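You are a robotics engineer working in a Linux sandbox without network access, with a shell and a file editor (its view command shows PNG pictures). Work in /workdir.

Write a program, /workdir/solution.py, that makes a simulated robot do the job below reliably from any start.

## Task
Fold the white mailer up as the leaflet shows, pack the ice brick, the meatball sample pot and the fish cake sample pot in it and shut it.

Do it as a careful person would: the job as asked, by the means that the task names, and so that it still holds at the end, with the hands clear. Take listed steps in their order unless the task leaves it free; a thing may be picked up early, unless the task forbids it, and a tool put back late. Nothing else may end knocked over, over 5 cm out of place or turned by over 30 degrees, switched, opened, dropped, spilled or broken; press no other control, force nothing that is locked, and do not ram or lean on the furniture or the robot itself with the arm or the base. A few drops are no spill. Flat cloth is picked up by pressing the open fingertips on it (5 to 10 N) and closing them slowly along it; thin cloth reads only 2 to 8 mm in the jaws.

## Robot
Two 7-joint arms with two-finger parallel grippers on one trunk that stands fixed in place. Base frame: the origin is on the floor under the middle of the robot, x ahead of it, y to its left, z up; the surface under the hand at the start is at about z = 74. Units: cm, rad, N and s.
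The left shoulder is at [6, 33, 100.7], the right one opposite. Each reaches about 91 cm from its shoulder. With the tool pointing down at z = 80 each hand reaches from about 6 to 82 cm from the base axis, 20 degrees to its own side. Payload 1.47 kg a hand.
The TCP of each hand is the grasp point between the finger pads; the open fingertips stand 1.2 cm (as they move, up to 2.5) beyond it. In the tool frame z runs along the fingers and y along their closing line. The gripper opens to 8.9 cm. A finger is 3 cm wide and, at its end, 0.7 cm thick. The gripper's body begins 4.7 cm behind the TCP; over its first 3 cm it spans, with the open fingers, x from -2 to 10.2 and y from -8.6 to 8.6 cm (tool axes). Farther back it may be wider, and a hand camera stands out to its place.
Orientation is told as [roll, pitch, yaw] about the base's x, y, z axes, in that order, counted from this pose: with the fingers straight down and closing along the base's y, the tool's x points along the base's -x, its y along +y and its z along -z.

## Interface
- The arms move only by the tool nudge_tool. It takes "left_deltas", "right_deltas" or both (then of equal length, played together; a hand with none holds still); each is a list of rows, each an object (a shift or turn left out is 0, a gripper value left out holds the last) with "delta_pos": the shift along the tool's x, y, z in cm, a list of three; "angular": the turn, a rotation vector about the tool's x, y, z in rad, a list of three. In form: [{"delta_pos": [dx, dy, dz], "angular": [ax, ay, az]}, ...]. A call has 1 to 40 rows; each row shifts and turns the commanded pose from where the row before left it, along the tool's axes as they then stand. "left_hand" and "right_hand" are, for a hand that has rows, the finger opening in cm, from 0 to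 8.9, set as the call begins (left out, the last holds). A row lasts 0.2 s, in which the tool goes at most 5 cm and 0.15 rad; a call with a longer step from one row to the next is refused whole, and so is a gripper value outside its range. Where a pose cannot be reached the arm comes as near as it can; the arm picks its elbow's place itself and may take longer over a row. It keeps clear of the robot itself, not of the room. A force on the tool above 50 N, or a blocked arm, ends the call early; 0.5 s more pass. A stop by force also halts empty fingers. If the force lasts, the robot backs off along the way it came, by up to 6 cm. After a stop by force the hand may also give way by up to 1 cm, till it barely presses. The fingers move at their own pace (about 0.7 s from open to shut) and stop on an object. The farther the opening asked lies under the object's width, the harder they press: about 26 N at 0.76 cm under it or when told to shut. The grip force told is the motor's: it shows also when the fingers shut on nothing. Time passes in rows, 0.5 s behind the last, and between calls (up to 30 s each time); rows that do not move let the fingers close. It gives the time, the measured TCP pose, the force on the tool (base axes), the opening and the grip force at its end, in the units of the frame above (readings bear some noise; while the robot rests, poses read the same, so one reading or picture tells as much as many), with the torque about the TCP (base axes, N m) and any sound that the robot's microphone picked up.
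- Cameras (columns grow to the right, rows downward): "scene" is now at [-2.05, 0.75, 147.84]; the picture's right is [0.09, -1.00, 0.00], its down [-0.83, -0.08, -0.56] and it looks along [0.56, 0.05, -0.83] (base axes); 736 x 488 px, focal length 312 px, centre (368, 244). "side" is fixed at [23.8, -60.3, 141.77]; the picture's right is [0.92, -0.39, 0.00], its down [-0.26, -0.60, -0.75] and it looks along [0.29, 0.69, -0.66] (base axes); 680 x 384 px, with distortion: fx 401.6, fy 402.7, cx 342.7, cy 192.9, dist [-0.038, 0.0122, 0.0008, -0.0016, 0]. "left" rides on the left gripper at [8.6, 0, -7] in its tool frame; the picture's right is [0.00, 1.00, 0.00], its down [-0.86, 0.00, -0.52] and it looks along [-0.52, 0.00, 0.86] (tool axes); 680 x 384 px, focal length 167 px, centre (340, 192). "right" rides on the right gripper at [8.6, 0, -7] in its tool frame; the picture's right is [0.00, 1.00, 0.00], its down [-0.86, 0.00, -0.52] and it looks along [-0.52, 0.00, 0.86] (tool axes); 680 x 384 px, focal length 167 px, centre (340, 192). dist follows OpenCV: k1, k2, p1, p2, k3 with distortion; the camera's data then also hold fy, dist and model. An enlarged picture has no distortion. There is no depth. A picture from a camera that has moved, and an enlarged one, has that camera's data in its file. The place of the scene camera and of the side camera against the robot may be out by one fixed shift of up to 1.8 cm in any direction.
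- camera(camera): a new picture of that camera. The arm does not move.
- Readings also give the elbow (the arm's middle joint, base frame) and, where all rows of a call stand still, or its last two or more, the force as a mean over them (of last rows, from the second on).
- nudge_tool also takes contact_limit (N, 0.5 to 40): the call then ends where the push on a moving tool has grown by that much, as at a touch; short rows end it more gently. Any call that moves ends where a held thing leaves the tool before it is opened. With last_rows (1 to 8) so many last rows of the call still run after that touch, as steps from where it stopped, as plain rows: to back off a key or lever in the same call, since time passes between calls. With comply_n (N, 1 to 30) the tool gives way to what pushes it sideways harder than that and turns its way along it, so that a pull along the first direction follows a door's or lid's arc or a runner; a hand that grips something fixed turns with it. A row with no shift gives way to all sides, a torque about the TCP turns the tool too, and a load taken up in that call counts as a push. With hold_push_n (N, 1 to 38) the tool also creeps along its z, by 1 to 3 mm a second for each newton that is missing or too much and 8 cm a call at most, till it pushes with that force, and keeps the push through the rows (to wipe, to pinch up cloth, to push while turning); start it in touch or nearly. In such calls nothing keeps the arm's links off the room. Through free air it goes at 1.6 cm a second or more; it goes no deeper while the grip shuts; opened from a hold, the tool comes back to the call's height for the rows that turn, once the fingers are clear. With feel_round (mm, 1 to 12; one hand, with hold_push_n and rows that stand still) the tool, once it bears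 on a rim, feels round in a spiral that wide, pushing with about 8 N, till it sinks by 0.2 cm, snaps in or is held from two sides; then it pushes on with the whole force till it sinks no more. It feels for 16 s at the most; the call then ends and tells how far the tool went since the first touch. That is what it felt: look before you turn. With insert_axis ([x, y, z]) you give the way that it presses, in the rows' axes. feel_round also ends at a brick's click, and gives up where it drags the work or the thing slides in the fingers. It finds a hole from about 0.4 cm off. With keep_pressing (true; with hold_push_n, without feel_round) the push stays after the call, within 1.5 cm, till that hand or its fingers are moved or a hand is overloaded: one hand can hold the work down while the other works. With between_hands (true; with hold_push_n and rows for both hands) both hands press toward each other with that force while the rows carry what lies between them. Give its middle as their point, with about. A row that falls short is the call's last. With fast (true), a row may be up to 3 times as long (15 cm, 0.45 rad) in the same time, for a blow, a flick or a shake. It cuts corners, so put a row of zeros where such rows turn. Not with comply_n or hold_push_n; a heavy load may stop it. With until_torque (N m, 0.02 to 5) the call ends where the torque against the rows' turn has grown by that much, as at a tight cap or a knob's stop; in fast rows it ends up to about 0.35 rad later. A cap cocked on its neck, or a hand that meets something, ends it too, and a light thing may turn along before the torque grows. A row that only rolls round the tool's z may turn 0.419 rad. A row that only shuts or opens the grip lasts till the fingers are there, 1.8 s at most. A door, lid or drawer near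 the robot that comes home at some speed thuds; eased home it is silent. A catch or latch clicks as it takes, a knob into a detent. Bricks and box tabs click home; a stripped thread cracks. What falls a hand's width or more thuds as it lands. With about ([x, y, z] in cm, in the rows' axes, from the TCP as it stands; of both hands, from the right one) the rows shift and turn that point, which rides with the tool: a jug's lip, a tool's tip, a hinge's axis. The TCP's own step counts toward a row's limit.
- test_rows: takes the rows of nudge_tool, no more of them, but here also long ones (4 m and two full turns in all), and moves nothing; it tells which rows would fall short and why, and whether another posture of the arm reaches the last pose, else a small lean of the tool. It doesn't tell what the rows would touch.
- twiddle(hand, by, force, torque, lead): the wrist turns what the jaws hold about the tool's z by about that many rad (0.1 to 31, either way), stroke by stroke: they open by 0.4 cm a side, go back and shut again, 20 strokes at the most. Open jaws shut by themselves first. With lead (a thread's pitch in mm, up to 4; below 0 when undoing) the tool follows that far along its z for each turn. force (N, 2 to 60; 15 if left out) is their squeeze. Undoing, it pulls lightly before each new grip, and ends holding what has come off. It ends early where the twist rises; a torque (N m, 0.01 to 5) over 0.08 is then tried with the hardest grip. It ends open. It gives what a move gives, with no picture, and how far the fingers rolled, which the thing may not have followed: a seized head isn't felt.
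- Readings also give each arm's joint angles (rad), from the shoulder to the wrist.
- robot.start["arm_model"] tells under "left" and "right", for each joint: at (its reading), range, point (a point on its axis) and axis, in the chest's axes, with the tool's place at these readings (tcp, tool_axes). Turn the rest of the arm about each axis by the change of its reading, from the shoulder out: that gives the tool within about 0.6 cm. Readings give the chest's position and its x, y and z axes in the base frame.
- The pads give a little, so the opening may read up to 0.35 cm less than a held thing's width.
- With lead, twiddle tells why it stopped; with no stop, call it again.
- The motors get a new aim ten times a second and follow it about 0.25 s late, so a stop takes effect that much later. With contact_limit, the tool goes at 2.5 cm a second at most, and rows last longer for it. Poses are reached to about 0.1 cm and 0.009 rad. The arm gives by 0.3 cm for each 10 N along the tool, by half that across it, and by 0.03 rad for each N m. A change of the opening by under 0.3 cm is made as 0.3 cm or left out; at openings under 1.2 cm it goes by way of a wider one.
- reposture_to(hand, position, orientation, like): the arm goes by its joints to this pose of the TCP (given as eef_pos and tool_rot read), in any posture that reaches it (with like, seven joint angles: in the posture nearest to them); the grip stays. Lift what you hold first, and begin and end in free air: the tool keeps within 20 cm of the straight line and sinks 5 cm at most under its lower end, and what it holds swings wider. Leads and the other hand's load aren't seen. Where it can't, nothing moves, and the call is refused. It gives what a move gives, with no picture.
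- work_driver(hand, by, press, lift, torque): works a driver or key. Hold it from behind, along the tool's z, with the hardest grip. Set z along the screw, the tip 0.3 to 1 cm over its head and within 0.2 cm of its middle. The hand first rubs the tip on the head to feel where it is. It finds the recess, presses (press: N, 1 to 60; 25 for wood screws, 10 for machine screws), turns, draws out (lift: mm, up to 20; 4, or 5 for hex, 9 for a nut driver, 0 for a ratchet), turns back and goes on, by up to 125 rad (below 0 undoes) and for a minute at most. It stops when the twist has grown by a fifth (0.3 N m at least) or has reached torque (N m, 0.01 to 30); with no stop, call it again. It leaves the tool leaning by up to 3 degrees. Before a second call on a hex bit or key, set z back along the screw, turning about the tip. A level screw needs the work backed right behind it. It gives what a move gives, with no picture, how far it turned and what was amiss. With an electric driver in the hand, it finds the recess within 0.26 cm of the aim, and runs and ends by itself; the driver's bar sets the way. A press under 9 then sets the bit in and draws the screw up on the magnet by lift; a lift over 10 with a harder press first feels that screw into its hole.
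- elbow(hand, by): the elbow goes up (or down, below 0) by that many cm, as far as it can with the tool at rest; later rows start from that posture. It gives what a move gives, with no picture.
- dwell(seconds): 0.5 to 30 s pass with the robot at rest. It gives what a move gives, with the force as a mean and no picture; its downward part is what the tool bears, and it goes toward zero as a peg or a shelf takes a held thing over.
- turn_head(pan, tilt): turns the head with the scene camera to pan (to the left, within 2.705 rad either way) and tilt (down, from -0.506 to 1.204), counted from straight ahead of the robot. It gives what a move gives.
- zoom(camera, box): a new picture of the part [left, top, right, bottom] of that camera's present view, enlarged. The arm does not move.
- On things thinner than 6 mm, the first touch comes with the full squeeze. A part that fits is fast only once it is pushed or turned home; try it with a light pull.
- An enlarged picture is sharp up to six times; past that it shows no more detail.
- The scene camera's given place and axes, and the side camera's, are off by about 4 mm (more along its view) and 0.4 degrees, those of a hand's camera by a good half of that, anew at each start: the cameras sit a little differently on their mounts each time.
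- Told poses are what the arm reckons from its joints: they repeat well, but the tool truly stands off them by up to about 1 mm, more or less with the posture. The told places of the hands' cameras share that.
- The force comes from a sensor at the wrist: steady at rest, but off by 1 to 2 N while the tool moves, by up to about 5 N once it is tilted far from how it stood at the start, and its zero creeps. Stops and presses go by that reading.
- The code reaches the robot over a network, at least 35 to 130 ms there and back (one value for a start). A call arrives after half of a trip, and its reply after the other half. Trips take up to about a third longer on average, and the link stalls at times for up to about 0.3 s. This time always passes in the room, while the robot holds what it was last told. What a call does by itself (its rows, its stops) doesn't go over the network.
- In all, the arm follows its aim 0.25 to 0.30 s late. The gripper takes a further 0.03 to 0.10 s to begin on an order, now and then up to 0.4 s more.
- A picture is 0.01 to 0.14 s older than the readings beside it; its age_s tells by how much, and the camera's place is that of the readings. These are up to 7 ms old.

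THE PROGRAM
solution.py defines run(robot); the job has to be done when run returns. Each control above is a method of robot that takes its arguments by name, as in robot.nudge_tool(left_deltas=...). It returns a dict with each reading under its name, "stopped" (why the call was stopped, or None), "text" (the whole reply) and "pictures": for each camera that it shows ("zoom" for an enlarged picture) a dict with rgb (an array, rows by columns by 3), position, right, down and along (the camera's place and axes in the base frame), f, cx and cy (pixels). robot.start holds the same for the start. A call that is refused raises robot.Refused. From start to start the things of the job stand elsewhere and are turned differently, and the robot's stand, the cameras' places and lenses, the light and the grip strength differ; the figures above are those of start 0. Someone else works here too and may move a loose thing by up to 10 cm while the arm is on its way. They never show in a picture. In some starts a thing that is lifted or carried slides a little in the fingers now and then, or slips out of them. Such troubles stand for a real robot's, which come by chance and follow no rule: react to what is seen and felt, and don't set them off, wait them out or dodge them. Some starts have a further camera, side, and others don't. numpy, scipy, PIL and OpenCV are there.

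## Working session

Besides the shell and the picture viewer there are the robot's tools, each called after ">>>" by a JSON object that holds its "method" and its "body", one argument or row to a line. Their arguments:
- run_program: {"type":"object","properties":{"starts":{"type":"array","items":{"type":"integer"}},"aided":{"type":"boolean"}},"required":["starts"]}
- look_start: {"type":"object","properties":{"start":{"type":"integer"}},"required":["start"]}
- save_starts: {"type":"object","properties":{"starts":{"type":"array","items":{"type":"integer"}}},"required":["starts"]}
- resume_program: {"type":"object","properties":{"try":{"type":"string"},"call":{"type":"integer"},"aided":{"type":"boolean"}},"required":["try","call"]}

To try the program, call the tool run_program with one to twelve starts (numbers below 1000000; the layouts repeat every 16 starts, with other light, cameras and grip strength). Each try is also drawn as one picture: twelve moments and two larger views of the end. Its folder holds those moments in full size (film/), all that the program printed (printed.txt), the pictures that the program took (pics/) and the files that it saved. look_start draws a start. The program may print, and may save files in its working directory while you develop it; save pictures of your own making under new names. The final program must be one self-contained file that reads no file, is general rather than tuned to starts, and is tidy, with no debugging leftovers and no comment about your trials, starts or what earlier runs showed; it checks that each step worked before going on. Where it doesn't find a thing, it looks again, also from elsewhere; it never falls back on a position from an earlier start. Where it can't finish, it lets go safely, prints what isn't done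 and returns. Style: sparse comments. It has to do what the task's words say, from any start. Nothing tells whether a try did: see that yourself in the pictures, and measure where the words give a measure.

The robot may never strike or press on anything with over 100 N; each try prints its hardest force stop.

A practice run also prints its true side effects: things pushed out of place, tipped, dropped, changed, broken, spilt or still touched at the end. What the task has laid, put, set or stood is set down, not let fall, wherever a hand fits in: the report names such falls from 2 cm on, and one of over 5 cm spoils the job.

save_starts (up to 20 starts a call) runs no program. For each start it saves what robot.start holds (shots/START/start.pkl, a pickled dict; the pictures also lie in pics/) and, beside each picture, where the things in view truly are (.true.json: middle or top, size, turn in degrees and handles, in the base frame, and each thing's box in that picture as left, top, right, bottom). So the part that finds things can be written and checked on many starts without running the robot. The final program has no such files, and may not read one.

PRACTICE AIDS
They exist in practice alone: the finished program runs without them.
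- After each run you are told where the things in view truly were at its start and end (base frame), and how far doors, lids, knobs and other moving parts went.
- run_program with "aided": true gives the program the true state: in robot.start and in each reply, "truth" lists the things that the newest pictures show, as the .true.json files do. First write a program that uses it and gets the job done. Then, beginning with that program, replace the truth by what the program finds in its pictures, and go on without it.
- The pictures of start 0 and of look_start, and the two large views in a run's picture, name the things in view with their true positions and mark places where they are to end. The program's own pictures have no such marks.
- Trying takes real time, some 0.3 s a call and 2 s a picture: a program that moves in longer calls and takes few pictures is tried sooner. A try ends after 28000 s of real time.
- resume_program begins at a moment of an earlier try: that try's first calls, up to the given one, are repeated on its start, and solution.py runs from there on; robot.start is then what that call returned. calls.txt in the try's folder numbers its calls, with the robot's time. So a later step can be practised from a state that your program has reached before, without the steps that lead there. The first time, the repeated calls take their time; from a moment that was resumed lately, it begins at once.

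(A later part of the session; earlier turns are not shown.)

```bash
cd /workdir && ls && wc -l src/*.py && cat dev/mk.sh && cat dev/edl.py && cat src/z_dev.py && ls dev
```

```text
__pycache__
dev
pics
runs
shots
solution.py
src
start0
  247 src/a_motion.py
   66 src/b_model.py
  206 src/b_vision.py
  140 src/b_zeyes.py
  378 src/c_fold.py
   47 src/d_pack.py
  125 src/e_shut.py
  452 src/f_job.py
  111 src/z_dev.py
 1772 total
#!/bin/bash
# mk.sh main [try call]
cd /workdir
( cat src/[a-y]_*.py; python3 - "$2" "$3" <<'P'
import sys,glob,pickle
st=None;n=int(sys.argv[2] or 0)
if sys.argv[1]:
    f=glob.glob(f'/workdir/runs/{sys.argv[1]}/state.pkl') or glob.glob(f'/workdir/runs/{sys.argv[1]}*/state.pkl')
    if f: st=pickle.load(open(f[0],'rb')).get(n)
    if st is None: print('no state',file=sys.stderr)
print(f'\nBASE={n}\nSTATE={st!r}')
P
cat src/z_dev.py dev/$1.py ) > solution.py; python3 -m py_compile solution.py; rm -f /tmp/a.png
import re
def sub(f,a,b):
    s=open(f).read(); assert s.count(a)==1,(f,a,s.count(a)); open(f,'w').write(s.replace(a,b))
def between(f,a,b,new):
    s=open(f).read(); i=s.index(a); j=s.index(b,i+1) if b else len(s); open(f,'w').write(s[:i]+new+s[j:])


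import builtins,pickle,traceback
np.set_printoptions(precision=2,suppress=True,linewidth=200)
_log=open('log.txt','w')
def print(*a,**k):
    builtins.print(*a,file=_log,**k);_log.flush()
T={}
_note=Arms.note
CALLS=[BASE-1]
STATES={}
MODEL={};LASTQ={}
def sing(name,q):
    m=MODEL[name];R=np.eye(3);t=np.zeros(3);P=[];W=[]
    for a,p,w,qq in zip(m['at'],m['point'],m['axis'],q):
        p=R@np.array(p)+t;w=R@np.array(w);P.append(p);W.append(w)
        r=Rotation.from_rotvec(w*(qq-a)).as_matrix();R=r@R;t=r@(t-p)+p
    x=R@np.array(m['tcp'])+t
    return np.linalg.svd(np.array([np.r_[np.cross(w,x-p),w*20] for p,w in zip(P,W)]))[1][-1]
def _n(self,r):
    CALLS[0]+=1
    for t in r.get('truth',None) or []:
        if isinstance(t,dict): T[t['name'].replace('white mailer ','')]=dict(t,call=CALLS[0])
    ex=[l for l in r.get('text','').split('\n') if 'heard' in l]
    if ex: print(CALLS[0],'NOTE',ex)
    for n in ('left','right'):
        q=r.get(n+'_joint angles')
        if q is not None and MODEL:
            q=np.array(q);sv=sing(n,q);lim=np.array(MODEL[n]['range']);mg=np.min(np.r_[q-lim[:,0],lim[:,1]-q])
            if (sv<3.5 or mg<.08) and np.abs(q-LASTQ.get(n,0)).max()>.05: print(CALLS[0],'SING',n,'%.1f'%sv,q);LASTQ[n]=q
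    if r.get('stopped') and 'as was asked' not in r['stopped']: print(CALLS[0],'STOP',r['stopped'][:100])
    return _note(self,r)
Arms.note=_n
NAMES={'front':'front wall','back':'back wall','lid':'lid','tuck':'tuck flap'}
for _s,_w in ((1,'right'),(-1,'left')):
    for _k,_v in {'front ear':'front ear','back ear':'back ear','wing':'lid wing','outer':'outer wall','top':'wall top','inner':'inner wall'}.items(): NAMES[_k,_s]=f'{_w} {_v}'
def short(k): return ''.join(w[0] for w in k.split()).upper() if k!='lid' else 'lid'
def sh(A,tag='',only=None):
    if not VERBOSE: return
    m=T.get('white mailer',{})
    print(CALLS[0],tag,'L',A.left.read('contact_force').round(1),'R',A.right.read('contact_force').round(1),m.get('centre'),m.get('yaw'),m.get('tilt'),' '.join('%s=%.0f'%(short(k),v['now']) for k,v in sorted(T.items()) if 'now' in v and abs(v['now'])>2 and v['call']==CALLS[0] and (only is None or short(k) in only)))
def bw(): return ''
DATA=[]
_close,_whole,_track,_spot=Eyes.close,Eyes.whole,Eyes.track,Eyes.spot
def _rec(f):
    def g(self,camera,*a):
        v=f(self,camera,*a);v.key=(CALLS[0],camera);return v
    return g
Eyes.close=_rec(_close);Eyes.whole=_rec(_whole)
def _t(self,m,creases,cameras):
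    c0=CALLS[0];before=(m.frame.origin.copy(),m.frame.yaw,dict(m.angles));err=None
    try: _track(self,m,creases,cameras)
    except Trouble as e: err=e
    t=T.get('white mailer')
    DATA.append(dict(calls=(c0,CALLS[0]),before=before,creases=creases,cameras=cameras,errors=copy.deepcopy(self.errors),truth=copy.deepcopy(T)))
    sup=np.sum(list(m.support.values()),0)
    s=f'{CALLS[0]} look {m.frame.origin[:2]} {m.frame.yaw:.1f} q={sup[0]/max(sup[1],1):.2f}'
    if t:
        d=m.frame.origin[:2]-t['centre'][:2];s+=f' err {d} {wrap(m.frame.yaw-t["yaw"]):.1f}'
    for k in creases:
        u=T.get(NAMES[k]);s+=f' {short(NAMES[k])}={m.angles[k]:.0f}'+(f'({u["now"]:.0f}{"" if u["call"]>c0 else "?"})' if u else '')+'[%d/%d]'%m.support[k]
    odd=err or sup[0]/max(sup[1],1)<.42 or not t or np.linalg.norm(d)>.3 or abs(wrap(m.frame.yaw-t["yaw"]))>1.2 or any(NAMES[k] in T and T[NAMES[k]]['call']>c0 and abs(T[NAMES[k]]['now']-m.angles[k])>3.5 for k in creases) or CALLS[0]-c0>len(cameras)
    print('!!' if odd else '..',s,err or '')
    if t and CHEAT:
        if np.linalg.norm(d)>.35 or err: m.frame=Frame(*t['centre'][:2],m.frame.origin[2],t['yaw']);print('CHEAT pose')
        for k in creases:
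            u=T.get(NAMES[k])
            if u and u['call']>c0 and abs(u['now']-m.angles[k])>6: m.angles[k]=u['now'];print('CHEAT',k)
    elif err: raise err
Eyes.track=_t
def _s(self,thing,views,*a):
    r=_spot(self,thing,views,*a);t=T.get(thing.name)
    print('!!' if t and r and np.linalg.norm(r[0][:2]-t['centre'][:2])>.45 and len(views)==1 else '..',CALLS[0],'spot',thing.name[:4],r and (r[0][:2],round(heading(r[1]))),t and r and ('err',r[0][:2]-t['centre'][:2],t['yaw']))
    return r
Eyes.spot=_s
_cal=Eyes.calibrate
def _c(self,m):
    _cal(self,m);t=T.get('white mailer');print('calibrated',self.errors,m.frame.origin,m.frame.yaw,t and (t['centre'],t['yaw']))
Eyes.calibrate=_c
def keep(J,stage):
    A=J.arms
    STATES[CALLS[0]]=pickle.dumps((stage,[(h.goal,h.rest,h.zero) for h in A.hands],T,A.table,J.eyes.errors,
        {k:(dict(vars(v[0]),rgb=None,grey=None,slopes={},error=None),v[1],v[2]) for k,v in J.eyes.mounts.items()},
        (J.box.origin,J.box.yaw,J.angles),{t.name:p for t,p in J.places.items()},
        {k:((v.origin,v.yaw) if isinstance(v,Frame) else v.astype(np.float16) if k=='top' else v) for k,v in vars(J).items() if k not in('arms','eyes','mailer','places')}))
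def restore(J):
    A=J.arms
    stage,hs,t,A.table,errors,mounts,(o,y,an),pl,extra=pickle.loads(STATE);T.update(t)
    for h,(g,r,z) in zip(A.hands,hs): h.goal=g;h.rest=r;h.zero=z
    J.eyes.errors=errors
    for k,(d,a,b) in mounts.items():
        v=View.__new__(View);vars(v).update(d);v.error=errors[k];J.eyes.mounts[k]=v,a,b
    J.mailer=Mailer(Frame(*o,y),an);J.places={t:pl[t.name] for t in THINGS if t.name in pl}
    for k,v in extra.items(): setattr(J,k,Frame(*v[0],v[1]) if k.endswith('goal') else v.astype(float) if k=='top' else v)
    return stage
def run(robot):
    J=Job(robot);stage=restore(J) if STATE else None
    MODEL.update(robot.start.get('arm_model',{}))
    J.arms.note(robot.start)
    try:
        if 'main' in globals(): main(J)
        else:
            for name,step in J.steps():
                if stage not in (None,name): continue
                stage=None;keep(J,name);print('==','_'.join(name.replace("'s",'').split()[-2:]).replace('the_',''),CALLS[0],J.arms.last['t'])
                if name==STOP: break
                if not J.attempt(name,step): print('GAVE UP');break
            else: print('DONE',J.arms.last['t'])
    except Trouble as e: print('TROUBLE',e);sh(J.arms)
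    except Exception: print(traceback.format_exc())
    keep(J,'end');pickle.dump(STATES,open('state.pkl','wb'));pickle.dump(DATA,open('looks.pkl','wb'))
dry.py
e1.py
e10.py
e2.py
e3.py
e4.py
e5.py
e6.py
e7.py
e8.py
e9.py
edl.py
ev.py
f1.py
f2.py
f3.py
f4.py
fault.py
full.py
g0.py
g1.py
geo.py
grect.py
h1.py
ik.py
lay.py
lg.sh
lib0.py
lk.py
mk.sh
mont.py
mv.py
q.sh
qq.sh
r.sh
rect.py
t1.py
top.py
tt.py
vt.py
z_dev_old.py
```

```bash
cd /workdir && cat src/a_motion.py src/b_model.py
```

```text
"""Folds a roll-end mailer, packs it and shuts it. Units: cm, N, degrees unless named otherwise."""
import contextlib
import copy
import re
from functools import partial

import numpy as np
import cv2
from scipy import ndimage, optimize, spatial
from scipy.spatial.transform import Rotation

UP = np.array([0., 0., 1.])
AHEAD = np.array([1., 0., 0.])
DOWN = np.diag([-1., 1., -1.])
STIFFNESS = 22.  # of the arm, N/cm
TIP = 2.43      # shut fingertips beyond the TCP
CARD = 0.28


class Trouble(Exception):
    pass


class Slipped(Trouble):
    pass


def sin(a):
    return np.sin(np.radians(a))


def cos(a):
    return np.cos(np.radians(a))


def wrap(a, low=-180):
    return (a - low) % 360 + low


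def heading(d):
    return np.degrees(np.arctan2(d[1], d[0]))


def unit(v):
    return np.asarray(v, float) / np.linalg.norm(v)


def turn(vector):
    return Rotation.from_rotvec(vector, degrees=True).as_matrix()


def reach(width):
    """How far the fingertips stand beyond the TCP at this opening."""
    return np.sqrt(5.5 ** 2 - (width / 2 - 0.9) ** 2) - 2.99


# A pose is [x, y, z of the shut fingertips, yaw, lean about x, lean about y].
def axes(pose):
    return turn([pose[4], pose[5], 0]) @ turn([0, 0, pose[3]]) @ DOWN


def as_pose(point, rot, at, near_yaw):
    axis = np.cross(rot[:, 2], UP)
    lean = axis / max(np.linalg.norm(axis), 1e-9) * np.degrees(np.arccos(np.clip(-rot[2, 2], -1, 1)))
    yaw = wrap(heading(-(turn(-lean) @ rot)[:, 0]), near_yaw - 180)
    return np.r_[point - rot @ np.subtract(at, (0, 0, TIP)), yaw, lean[:2]]


def tcp(pose):
    return pose[:3] - TIP * axes(pose)[:, 2]


def shifted(pose, by):
    return pose + np.r_[by, 0, 0, 0]


class Frame:
    """Mailer axes: u along the long walls, v toward the lid, w up from the table."""

    def __init__(self, x, y, z, yaw):
        self.origin = np.array([x, y, z], float)
        self.yaw = yaw
        self.axes = turn([0, 0, yaw])
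        self.u, self.v = self.axes[:, 0], self.axes[:, 1]

    def __call__(self, u, v, w=0.):
        return self.origin + self.axes @ [u, v, w]

    def local(self, point):
        return (np.asarray(point) - self.origin) @ self.axes


class Hand:
    def __init__(self, arms, name, side):
        self.arms, self.name, self.side = arms, name, side
        self.shoulder = np.array([6, 33 * side, 100.7])
        self.goal = self.rest = np.array([0, 0, 0, 150. * side, 0, 0])
        self.zero = np.zeros(3)

    def read(self, what):
        return np.array(self.arms.last[f'{self.name}_{what}'])

    @property
    def load(self):
        return self.read('contact_force') - self.zero

    def tare(self):
        self.zero = self.read('contact_force')

    @property
    def width(self):
        return float(self.read('width'))

    def measured(self):
        rot = Rotation.from_euler('xyz', self.read('tool_rot')).as_matrix() @ DOWN
        return as_pose(self.read('eef_pos'), rot, (0, 0, 0), self.goal[3])

    def pose(self, point, camera, lean=(0, 0, 0), at=(0, 0, TIP), roll=0):
        """The pose that puts the tool's point `at` on `point`, with the hand camera on the side
        `camera`, the wrist leaning toward `lean` by that vector's length, and a roll about the tool's x."""
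        yaw = self.side * wrap(self.side * (heading(camera) - 180), -30)
        rot = axes(np.r_[0, 0, 0, yaw, np.cross(UP, lean)[:2]]) @ turn([roll, 0, 0])
        return as_pose(point, rot, at, yaw)

    def stretch(self, pose):
        """How far the wrist is from the shoulder in this pose; the straight arm spans 65 cm."""
        along = axes(pose)[:, 2]
        arm = tcp(pose) - 24.7 * along - self.shoulder
        return np.hypot(arm @ along, np.linalg.norm(np.cross(arm, along)) - 7.6)

    def press(self, way, newtons, travel):
        """Creeps along `way` till it pushes with that force. Returns False if nothing is met."""
        gone, tries = 0., 0
        while gone < travel:
            missing = newtons + self.load @ way
            if abs(missing) < 0.6 + 0.08 * newtons or tries == 4:
                return True
            touching = missing < newtons - 1.2
            step = np.clip(missing / STIFFNESS, -0.5, 0.6) * (0.7 if tries else 1) + 0.1 * (not touching)
            self.by(way * step, step=0.3, settle=2)
            gone, tries = gone + step, tries + touching
        return False

    def go(self, *poses, **options):
        return self.arms.move({self: poses}, **options)

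    def by(self, *shifts, **options):
        return self.go(*[shifted(self.goal, s) for s in np.cumsum(shifts, axis=0)], **options)

    def home(self):
        """Goes by the joints to an upright posture beside the work, with the wrist in mid range."""
        self.goal = np.array([38, 38 * self.side, self.arms.table + 28, 150 * self.side, 0, 0], float)
        self.arms.call('reposture_to', hand=self.name, position=tcp(self.goal).tolist(),
                       orientation=[0, 0, float(np.radians(self.goal[3]))], like=[-0.15, -0.35, 0, 2.1, 0, 1.4, -0.6])

    def back_off(self):
        """Lets go of any card, draws back along the fingers and rises."""
        self.goal = self.measured()
        if self.goal[2] < self.arms.table + 22:
            if 0.15 < self.width < 1.2:
                self.grip(2)
            self.by(axes(self.goal)[:, 2] * -7, step=1.5)
            self.by(UP * max(self.arms.table + 22 - self.goal[2], 0), step=3)

    def grip(self, width, rows=4):
        return self.go(self.goal, width=width, settle=rows - 1)


class Arms:
    def __init__(self, robot):
        self.robot = robot
        self.last = dict(robot.start)
        self.table = 74.
        self.clicks = 0
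        self.left, self.right = Hand(self, 'left', 1), Hand(self, 'right', -1)
        self.hands = (self.left, self.right)
        for hand in self.hands:
            hand.goal = hand.measured()

    def on(self, side):
        return self.left if side > 0 else self.right

    def note(self, reply):
        self.last.update(reply)
        self.clicks += bool(re.search(r'heard.*click', reply['text']))
        return reply

    def call(self, control, **arguments):
        try:
            return self.note(getattr(self.robot, control)(**arguments))
        except self.robot.Refused as refusal:
            raise Trouble(f'{control} was refused: {refusal}')

    def dwell(self, seconds):
        self.call('dwell', seconds=seconds)

    def move(self, paths, step=4.5, width=None, settle=0, carrying=False, **options):
        """Plays the hands' paths together, in rows of at most `step`. Returns False at a touch that was watched for."""
        poses = interpolate(paths, step, settle)
        while len(next(iter(poses.values()))):
            call = {f'{hand.name}_deltas': rows([hand.goal] + path[:40]) for hand, path in poses.items()}
            if width is not None:
                call.update({f'{hand.name}_hand': float(width) for hand in paths})
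                width = None
            reply = self.call('nudge_tool', **call, **options)
            why = reply['stopped'] or next((line for line in reply['text'].split('\n') if 'as far as' in line), None)
            if not why:
                for hand, path in poses.items():
                    hand.goal = hand.measured() if 'hold_push_n' in options else path[:40][-1]
                poses = {hand: path[40:] for hand, path in poses.items()}
                continue
            goals = {hand: hand.goal for hand in self.hands}
            for hand in self.hands:
                hand.goal = hand.measured()
            if 'contact_limit' in options and 'left the tool' not in why and 'as far as' not in why:
                print('touch', why[:90])
                return False
            if 'left the tool' not in why:
                raise Trouble(f'a move ended early: {why}')
            if carrying:
                raise Slipped(why)
            print('resumed', why[:40])
            # Card that was touched by both fingers counts as held: go on from where the call ended.
            done = max(int(re.search(r'row (\d+)', why).group(1)) - 1, 0)
            poses = interpolate({hand: poses[hand][done:] if hand in poses else [goals[hand]] for hand in self.hands}, 4.5, 0)
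        return True


def interpolate(paths, step, settle):
    poses = {hand: [hand.goal] for hand in paths}
    for i in range(max(map(len, paths.values()))):
        legs = {hand: (poses[hand][-1], path[min(i, len(path) - 1)]) for hand, path in paths.items()}
        count = 1
        for a, b in legs.values():
            swing = np.linalg.norm(b[4:] - a[4:])
            count = max(count, (np.linalg.norm(b[:3] - a[:3]) + 0.043 * swing) / step,
                        (abs(b[3] - a[3]) + swing) / min(8.3, 2 + 4 * step))
        count = int(np.ceil(count - 1e-6))
        for hand, (a, b) in legs.items():
            poses[hand] += [a + (b - a) * k / count for k in range(1, count + 1)]
    return {hand: path[1:] + path[-1:] * settle for hand, path in poses.items()}


def rows(poses):
    return [{'delta_pos': ((tcp(b) - tcp(a)) @ axes(a)).tolist(),
             'angular': Rotation.from_matrix(axes(a).T @ axes(b)).as_rotvec().tolist()}
            for a, b in zip(poses, poses[1:])]


def mirrored(half):
    return half + [(-u, v) for u, v in reversed(half)]


def blank_panels():
    """Each panel of the flat blank: its parent, the way it points, its crease's distance and its outline."""
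    panels = {
        'floor': (None, (0, 0), 0, mirrored([(9.33, -5.15), (9.33, 5.15)])),
        'front': ('floor', (0, -1), 5.15, mirrored([(1.1, -10.44), (9.1, -10.44), (9.1, -5.15)])),
        'back': ('floor', (0, 1), 5.15, mirrored([(9.1, 5.15), (9.1, 10.45)])),
        'lid': ('back', (0, 1), 10.45, mirrored([(8.3, 10.45), (8.3, 20.41)])),
        'tuck': ('lid', (0, 1), 20.41, mirrored([(7.75, 20.41), (7.75, 22.7), (7.57, 23.6), (7.08, 24.35), (6.33, 24.85), (5.45, 25.02)]))}
    ear = [(9, 5.45), (13.4, 5.45), (13.8, 5.85), (13.8, 8.68), (11.3, 10.1), (9, 10.22)]
    sided = {
        'front ear': ('front', 9, [(u, -v) for u, v in ear]),
        'back ear': ('back', 9, ear),
        'wing': ('lid', 8.17, [(8.17, 10.65), (9.2, 10.95), (10.4, 11.8), (11.5, 13.1), (12.6, 14.9), (12.6, 18.15), (8.17, 19.65)]),
        'outer': ('floor', 9.33, [(9.33, -5.27), (14.64, -5.27), (14.64, 5.27), (9.33, 5.27)]),
        'top': ('outer', 14.64, [(14.64, -4.87), (15.32, -4.85), (15.32, 4.85), (14.64, 4.87)]),
        'inner': ('top', 15.32, [(15.32, -4.85), (20.47, -4.58), (20.47, 4.58), (15.32, 4.85)])}
    for s in (1, -1):
        for name, (parent, crease, outline) in sided.items():
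            panels[name, s] = (parent if parent in panels else (parent, s), (s, 0), crease, [(s * u, v) for u, v in outline])
    return panels


PANELS = blank_panels()


class Mailer:
    """Where the mailer stands and how far each of its creases is folded."""

    def __init__(self, frame, angles=None):
        self.frame = frame
        self.angles = dict(angles or dict.fromkeys(PANELS, 0.))

    def placements(self):
        """For each panel, the turn and shift that take its flat (u, v, 0) to its mid-plane in the base frame."""
        placed = {None: (self.frame.axes, self.frame(0, 0, CARD / 2))}
        for name, (parent, way, crease, _) in PANELS.items():
            rot, shift = placed[parent]
            fold = turn(np.array([way[1], -way[0], 0.]) * self.angles[name])
            pivot = np.array([*way, 0.]) * crease
            placed[name] = rot @ fold, shift + rot @ (pivot - fold @ pivot)
        del placed[None]
        return placed

    def corners(self):
        return np.vstack([np.array(PANELS[name][3]) @ rot[:, :2].T + shift for name, (rot, shift) in self.placements().items()])

    def surface(self):
        flat = grid(21, 25.2, 0.7)
        return np.vstack([flat[within(PANELS[name][3], flat[:, :2], 0.3)] @ rot.T + shift for name, (rot, shift) in self.placements().items()])


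class Thing:
    def __init__(self, name, hues, width, length, height):
        self.name, self.hues, self.width, self.length, self.height = name, hues, width, length, height


BRICK = Thing('ice brick', (195, 235), 5.2, 7.5, 2.0)
MEATBALL = Thing('meatball sample pot', (140, 190), 4.6, 4.6, 2.2)
FISH_CAKE = Thing('fish cake sample pot', (8, 45), 4.6, 4.6, 2.2)
THINGS = (BRICK, MEATBALL, FISH_CAKE)
```

```bash
cd /workdir && cat src/b_vision.py src/b_zeyes.py
```

```text
class View:
    """A picture and its camera. `error` is the camera's true shift and turn, in its own axes."""

    def __init__(self, camera, picture, error):
        self.camera, self.error = camera, error
        self.rgb = np.ascontiguousarray(picture['rgb'], np.uint8)
        self.told = np.array(picture['position']), np.array([picture[k] for k in ('right', 'down', 'along')])
        self.f, self.centre = picture['f'], np.array([picture['cx'], picture['cy']]) - 0.5
        self.size = np.array(self.rgb.shape[1::-1])
        self.grey = cv2.GaussianBlur(self.rgb.mean(2).astype(np.float32), (0, 0), 0.9)
        self.slopes = {}

    @property
    def position(self):
        return self.told[0] + self.error[:3] @ self.told[1]

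    @property
    def axes(self):
        return turn(self.error[3:]) @ self.told[1]

    def project(self, points):
        d = (points - self.position) @ self.axes.T
        return self.centre + self.f * d[..., :2] / np.maximum(d[..., 2:], 1)

    def scale(self, points):
        return self.f / np.maximum((points - self.position) @ self.axes[2], 1)

    def on_level(self, pixels, z):
        rays = np.concatenate([(pixels - self.centre) / self.f, np.ones(pixels.shape[:-1] + (1,))], -1) @ self.axes
        return self.position + rays * (z - self.position[2]) / np.minimum(rays[..., 2:], -1e-3)

    def shows(self, pixels, margin=3):
        return np.all((pixels > margin) & (pixels < self.size - 1 - margin), -1)

    def edginess(self, pixels, normals, falling, blur):
        """From -1 to 1: how clearly an edge crosses `normals`; where `falling`, it has to go from bright to dark."""
        blur = max(round(blur), 1)
        if blur not in self.slopes:
            soft = cv2.GaussianBlur(np.log(self.grey + 20), (0, 0), blur)
            slope = np.stack(np.gradient(soft)[::-1], -1) * blur
            self.slopes[blur] = slope / (np.linalg.norm(slope, axis=-1, keepdims=True) + 0.04)
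        at = np.clip(np.rint(pixels).astype(int), 0, self.size - 1)
        slope = self.slopes[blur][at[..., 1], at[..., 0]]
        fall = -(slope * normals).sum(-1)
        size = np.linalg.norm(slope, axis=-1) + 1e-6
        return np.where(falling, fall, 2 * fall ** 2 / size - size) * self.shows(pixels)


def within(outline, points, margin=0.):
    """Whether the points lie in the convex outline, grown by `margin`."""
    corners = np.array(outline)
    return (points @ sides(corners).T - (corners * sides(corners)).sum(1)).max(-1) < margin


def sides(corners):
    along = np.roll(corners, -1, 0) - corners
    normals = along[:, ::-1] * [1, -1] / np.linalg.norm(along, axis=1, keepdims=True)
    return normals * np.sign(((corners - corners.mean(0)) * normals).sum(1, keepdims=True))


def rim_samples():
    """Points round every panel: panel, flat place, outward normal, and the panel beyond if it is a crease."""
    samples = []
    for i, (*_, outline) in enumerate(PANELS.values()):
        corners = np.array(outline)
        for a, b, normal in zip(corners, np.roll(corners, -1, 0), sides(corners)):
            count = int(np.linalg.norm(b - a) / 0.6)
            for point in a + (b - a) * (np.arange(count)[:, None] + 0.5) / max(count, 1):
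                beyond = [j for j, (*_, other) in enumerate(PANELS.values()) if j != i and within(other, point + normal * 0.05)]
                if abs(point[0]) > 1.2 or point[1] > -10:
                    samples.append((i, (*point, 0), (*normal, 0), beyond[0] if beyond else -1))
    return [np.array(column) for column in zip(*samples)]


PANEL, FLAT, NORMAL, BEYOND = rim_samples()


class Outline:
    """The edges of the mailer's faces that a view should show."""

    def __init__(self, mailer, view):
        self.view = view
        rots, shifts = map(np.array, zip(*mailer.placements().values()))
        eyes = np.einsum('pij,pi->pj', rots, view.position - shifts)
        facing = np.sign(eyes[:, 2])
        flat = FLAT + (NORMAL * (BEYOND >= 0)[:, None] + UP * facing[PANEL, None]) * CARD / 2
        points = np.einsum('nij,nj->ni', rots[PANEL], flat) + shifts[PANEL]
        seen = (BEYOND < 0) | (facing[PANEL] < 0) & (facing[BEYOND] > 0)
        seen &= (np.abs(eyes[:, 2]) > 0.12 * np.linalg.norm(eyes, axis=1))[PANEL] & view.shows(view.project(points))
        for j, (*_, outline) in enumerate(PANELS.values()):
            local = (points - shifts[j]) @ rots[j]
            part = local[:, 2:] / (local[:, 2:] - eyes[j, 2])
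            seen &= ~((part[:, 0] > 0) & (part[:, 0] < 1) & (PANEL != j) & (BEYOND != j)
                      & within(outline, (local + (eyes[j] - local) * part)[:, :2], 0.15))
        self.panel, self.flat, self.points = PANEL[seen], flat[seen], points[seen]
        self.outward = np.einsum('nij,nj->ni', rots[self.panel], NORMAL[seen])
        self.along = np.cross(self.outward, rots[self.panel, :, 2])
        self.scale = view.scale(self.points)
        # Card is brighter than its own cut edge, and from the head flat card is brighter than the table.
        rays = view.position - self.points
        cut = (self.outward * rays).sum(1) / np.linalg.norm(rays, axis=1) * CARD * self.scale
        self.falling = (BEYOND[seen] < 0) & (cut > 1) | (rots[self.panel, 2, 2] > 0.9) & (view.camera == 'scene')

    def in_picture(self, rot=np.eye(3), shift=0):
        pixels, ahead, out = (self.view.project((self.points + d * 0.1) @ rot.T + shift) for d in (0, self.along, self.outward))
        normals = (ahead - pixels)[..., ::-1] * [1, -1]
        normals *= np.sign(((out - pixels) * normals).sum(-1, keepdims=True)) / (np.linalg.norm(normals, axis=-1, keepdims=True) + 1e-9)
        return pixels, normals

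    def evidence(self, blur, *placing):
        return self.view.edginess(*self.in_picture(*placing), self.falling, blur * np.median(self.scale) if len(self.scale) else 1)

    def match(self, reach):
        """Looks up to `reach` across each edge for a step in brightness."""
        pixels, self.normals = self.in_picture()
        span = np.maximum(self.scale * reach, 2.5)[:, None]
        steps = np.arange(-int(span.max(initial=0)) - 3, int(span.max(initial=0)) + 4)
        line = pixels[:, None] + self.normals[:, None] * steps[:, None]
        profile = sum(ndimage.map_coordinates(self.view.grey, (line + self.normals[:, None, ::-1] * [k, -k]).T[::-1], order=1, mode='nearest').T
                      for k in (-1.5, 0, 1.5))
        fall = profile[:, :-2] - profile[:, 2:]
        fall = np.where(self.falling[:, None], fall, np.abs(fall))
        strength = np.minimum(fall / (np.maximum(profile[:, :-2], profile[:, 2:]) + 30), 0.2)[:, 1:-1]
        peak = (fall[:, 1:-1] >= fall[:, :-2]) & (fall[:, 1:-1] > fall[:, 2:]) & (strength > 0.035) & (np.abs(steps[2:-2]) <= span)
        best = np.argmax(peak * strength * np.exp(-(steps[2:-2] / span) ** 2), 1)
        row = np.arange(len(best))
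        a, b, c = (fall[row, best + k] for k in range(3))
        self.found = peak[row, best]
        self.target = pixels + self.normals * (steps[2 + best] + 0.5 * (a - c) / np.minimum(a - 2 * b + c, -1e-6))[:, None]

    def misses(self, placements):
        rots, shifts = placements
        points = np.einsum('nij,nj->ni', rots[self.panel], self.flat) + shifts[self.panel]
        return np.where(self.found, ((self.view.project(points) - self.target) * self.normals).sum(1) / self.scale, 0)


def fit(mailer, views, creases=(), cameras=(), reaches=(1.0, 0.5, 0.3, 0.2)):
    """Moves the model, the named creases and the named cameras till the edges meet those in the views.
    Notes for each panel how many of its edge points should be seen and how many are."""
    errors = {view.camera: view.error for view in views if view.camera in cameras}
    start = np.r_[mailer.frame.origin[:2], mailer.frame.yaw, [mailer.angles[name] for name in creases]]
    prior = np.concatenate([start] + [np.zeros(6) for _ in errors])
    spread = np.concatenate([[5, 5, 20], [20] * len(creases)]
                            + [[1] * 3 + [0.4] * 3 if camera == 'scene' else [0.25] * 6 for camera in errors])
    x = np.concatenate([start, *errors.values()])

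    def put(x):
        mailer.frame = Frame(*x[:2], mailer.frame.origin[2], x[2])
        mailer.angles.update(zip(creases, x[3:]))
        for error, values in zip(errors.values(), x[len(start):].reshape(-1, 6)):
            error[:] = values
        return tuple(map(np.array, zip(*mailer.placements().values())))

    def misses(x):
        placements = put(x)
        return np.concatenate([outline.misses(placements) for outline in outlines])

    for reach in reaches:
        outlines = [Outline(mailer, view) for view in views]
        for outline in outlines:
            outline.match(reach)
        miss = misses(x)
        slope = np.array([(misses(x + d) - miss) / 0.01 for d in np.eye(len(x)) * 0.01]).T
        change = np.zeros(len(x))
        for tolerance in np.geomspace(reach, reach / 5, 6):
            weight = 1 / (1 + ((miss + slope @ change) / tolerance) ** 2) ** 2 / 0.1 ** 2
            change = -np.linalg.solve(slope.T * weight @ slope + np.diag(spread ** -2.), slope.T * weight @ miss + (x - prior) / spread ** 2)
        x = x + change
        put(x)
    met = (np.abs(misses(x)) < 0.11) & np.concatenate([outline.found for outline in outlines])
    panel = np.concatenate([outline.panel for outline in outlines])
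    mailer.support = {name: (int(met[panel == i].sum()), int((panel == i).sum())) for i, name in enumerate(PANELS)}
    return met.sum() / max(len(met), 50)


def seek(mailer, views, span, turns):
    """Searches wide views for the mailer as it is folded, within `span` of its last place and at these turns."""
    outlines, centre, shifts = [Outline(mailer, view) for view in views], mailer.frame.origin, grid(span, span, 1.5)
    for outline in outlines:
        for name in ('points', 'along', 'outward', 'falling'):
            setattr(outline, name, getattr(outline, name)[::3])
    ranked = []
    for angle in turns:
        rot = turn([0, 0, angle])
        scores = sum(outline.evidence(0.8, rot, (centre - rot @ centre + shifts)[:, None]).sum(1) for outline in outlines)
        ranked.append((scores.max(), angle, shifts[scores.argmax()]))
    ranked.sort(key=lambda entry: -entry[0])
    places = [Mailer(Frame(*(centre + shift), mailer.frame.yaw + angle), mailer.angles) for _, angle, shift in ranked[:6]]
    mailer.frame = max(places, key=lambda place: fit(place, views, reaches=(1.5, 1, 0.6, 0.4))).frame


def grid(x, y, step):
    return np.array([(a, b, 0) for a in np.arange(-x, x + 0.01, step) for b in np.arange(-y, y + 0.01, step)])


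def scan(mailer, views, crease, angles):
    """Sets one crease to the angle that the views bear out best; in doubt, it stays as expected."""
    expected = mailer.angles[crease]

    def score(angle):
        mailer.angles[crease] = angle
        return sum((Outline(mailer, view).evidence(0.2) - 0.17).sum() for view in views) - min(abs(angle - expected) / 10, 3)

    mailer.angles[crease] = max([expected, *angles], key=score)


def solid(thing):
    """Points round the coloured part of a thing that stands on the origin with its length along x."""
    corner, rings = (0.6, {0.6: 0.6, 1.4: 0.6, 1.85: 0.4, 2: 0}) if thing is BRICK else (2.3, {1.6: 2.2, 2.15: 2.2})
    ways = np.array([(cos(a), sin(a)) for a in np.arange(7.5, 360, 15)])
    core = np.sign(ways) * (np.array([thing.length, thing.width]) / 2 - corner)
    return np.array([(*point, z) for z, radius in rings.items() for point in core + ways * radius])


def patches(view, hues, gap):
    """Outlines of the patches of these hues, with lettering up to `gap` pixels wide filled in."""
    hue, saturation, value = np.moveaxis(cv2.cvtColor(cv2.blur(view.rgb, (2, 2)).astype(np.float32) / 255, cv2.COLOR_RGB2HSV), -1, 0)
    for least, size in ((0.45, 3), (0.33, int(gap) | 1), (0.45, int(gap) | 1)):
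        mask = ((hue > hues[0]) & (hue < hues[1]) & (saturation > least) & (value > 0.12)).astype(np.uint8)
        yield from cv2.findContours(cv2.morphologyEx(mask, cv2.MORPH_CLOSE, np.ones((size, size))), cv2.RETR_EXTERNAL, cv2.CHAIN_APPROX_SIMPLE)[0]


def sightings(thing, view, near, span):
    """Patches of the thing's colour and shape round `near`: how well each fits, where it stands, and its long axis."""
    ways = np.array([(cos(a), sin(a)) for a in range(0, 360, 10)]).T
    shape, level, found = solid(thing), near[2], []
    for contour in patches(view, thing.hues, 1.4 * view.f / np.linalg.norm(near - view.position)):
        hull = cv2.convexHull(contour)[:, 0] - 0.5
        flat = view.on_level(hull, level + thing.height)[:, :2].astype(np.float32)
        if len(hull) < 5 or not 0.3 < cv2.contourArea(flat) / (thing.width * thing.length) < 2.5:
            continue
        centre, (a, b), angle = cv2.minAreaRect(flat)
        if np.any(np.abs(centre - near[:2]) > span):
            continue
        scale = view.scale(np.array([*centre, level]))

        def misses(x):
            pixels = view.project(shape @ turn([0, 0, x[2]]).T + [*x[:2], level])
            return ((pixels @ ways).max(0) - (hull @ ways).max(0) - 0.5) / scale

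        best = min((optimize.least_squares(misses, [*centre, yaw], loss='cauchy', f_scale=0.15, x_scale=[1, 1, 15])
                    for yaw in ((angle, angle + 90) if thing is BRICK else (0,))), key=lambda result: result.cost)
        found.append((np.abs(best.fun).mean(), np.array([*best.x[:2], level]), turn([0, 0, wrap(2 * best.x[2]) / 2]) @ AHEAD))
    return [entry for entry in found if entry[0] < 0.4]


def patch_in(box, thing, view):
    """Where the thing's colour shows in the mailer, whatever its shape; or None."""
    for contour in patches(view, thing.hues, 0.5 * view.scale(box.origin)):
        flat = view.on_level(contour[:, 0], box.origin[2] + 2.5)
        if cv2.contourArea(flat[:, :2].astype(np.float32)) > 1.5 and np.all(np.abs(box.local(flat)[:, :2]) < (9.5, 5.8)):
            return box(*np.clip(box.local(flat.mean(0))[:2], (-7.5, -4), (7.5, 4)), CARD)


def table_top(mailer, view):
    """The points of a 1 cm grid that lie on the bare table round the blank, and the x of its near edge."""
    points = grid(50, 70, 1).reshape(101, 141, 3) + [60, 0, mailer.frame.origin[2]]
    local, pixels = mailer.frame.local(points)[..., :2], view.project(points)
    blank = np.any([within(outline, local, 1) for *_, outline in PANELS.values()], 0)
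    ring = ndimage.binary_dilation(blank, iterations=4) & ~blank & view.shows(pixels)
    colour = np.log(cv2.remap(cv2.blur(view.rgb, (3, 3)), pixels.astype(np.float32), None, cv2.INTER_LINEAR) + 5.)
    colour -= np.median(colour[ring], 0)
    light = colour.mean(-1)
    alike = view.shows(pixels) & (np.ptp(colour, axis=-1) < 0.22) & (light > -0.7) & (light < 0.45)
    labels, _ = ndimage.label(ndimage.binary_opening(alike & (ndimage.morphological_gradient(light, 2) < 0.2), iterations=2))
    top = (labels > 0) & (np.bincount(labels[ring], minlength=labels.max() + 1) > 0.08 * ring.sum())[labels]
    starts = np.bincount(top.argmax(0)[top.any(0)], minlength=3)
    return points[top & ~blank], points[np.convolve(starts, (1, 2, 1), 'same').argmax(), 0, 0] - 1


class Eyes:
    def __init__(self, arms):
        self.arms = arms
        self.errors = {camera: np.zeros(6) for camera in ('scene', 'left', 'right')}
        self.mounts = {}

    def carrier(self, camera):
        if camera == 'scene':
            return np.zeros(3), np.eye(3)
        pose = getattr(self.arms, camera).measured()
        return tcp(pose), axes(pose)

    def whole(self, camera):
        view = View(camera, self.arms.call('camera', camera=camera)['pictures'][camera], self.errors[camera])
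        place, rot = self.carrier(camera)
        self.mounts[camera] = view, (view.told[0] - place) @ rot, view.told[1] @ rot
        return view

    def close(self, camera, points):
        """An enlarged picture that holds these points."""
        view, offset, way = self.mounts[camera]
        place, rot = self.carrier(camera)
        view = copy.copy(view)
        view.told = place + rot @ offset, way @ rot.T
        pixels = view.project(points)
        low, high = np.clip(pixels.min(0), 0, view.size - 60), np.clip(pixels.max(0), 0, view.size)
        box = [int(n) for n in (*low, *np.maximum(high, low + 60))]
        return View(camera, self.arms.call('zoom', camera=camera, box=box)['pictures']['zoom'], self.errors[camera])

    def round(self, mailer, camera, margin=3):
        return self.close(camera, (mailer.corners()[:, None] + grid(margin, margin, 2 * margin)).reshape(-1, 3))

    def track(self, mailer, creases, cameras):
        """Measures the mailer's place, and each of `creases` within its range of angles."""
        leaning = ['back'] if mailer.angles['back'] > 40 else []
        best, quality = None, 0.25
        for span, turns in ((0, 0), (13.5, 40), (18, 180)):
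            trial = Mailer(mailer.frame, mailer.angles)
            if span:
                seek(trial, [self.whole(camera) for camera in cameras], span, np.arange(-turns, turns + 1, 5))
            views = [self.round(trial, camera) for camera in cameras]
            fit(trial, views, leaning, reaches=(1.2, 0.6))
            for name, (low, high) in creases.items():
                scan(trial, views, name, np.arange(low, high + 1, 1.5 if name == 'back' else 3))
            share = fit(trial, views, list(dict.fromkeys([*creases, *leaning])), reaches=(0.8, 0.5, 0.3, 0.2))
            if share > quality + 0.05:
                best, quality = trial, share
            if quality > (0.4 if span else 0.48):
                break
        if not best:
            raise Trouble('the mailer is not to be seen')
        vars(mailer).update(vars(best))

    def calibrate(self, mailer):
        """Views of the flat blank from opposite sides tell how each camera sits on its mount."""
        for _ in range(3):
            self.track(mailer, {}, ['scene'])
            before, views = mailer.corners(), []
            for hand in self.arms.hands:
                for camera in (AHEAD, np.cross(UP, AHEAD) * hand.side, -AHEAD):
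                    hand.go(hand.pose(mailer.frame(0, 4, 22) + [0, 4 * hand.side, 0], camera), width=8.9)
                    self.arms.dwell(0.5)
                    views.append(self.round(mailer, hand.name, 1.5))
                hand.home()
            views.append(self.round(mailer, 'scene'))
            if fit(mailer, views[-1:]) > 0.5 and np.abs(mailer.corners() - before).max() < 0.2:
                fit(mailer, views, cameras=self.errors, reaches=(1, 0.6, 0.4, 0.3, 0.2))
                return
        raise Trouble('the blank does not lie still')

    def spot(self, thing, views, near, span):
        """Where the thing stands, at the level of `near` and within `span` of it in x and y, and its long axis; or None."""
        found = [entry for view in views for entry in sightings(thing, view, near, span)]
        return min(found, key=lambda entry: entry[0])[1:] if found else None
```

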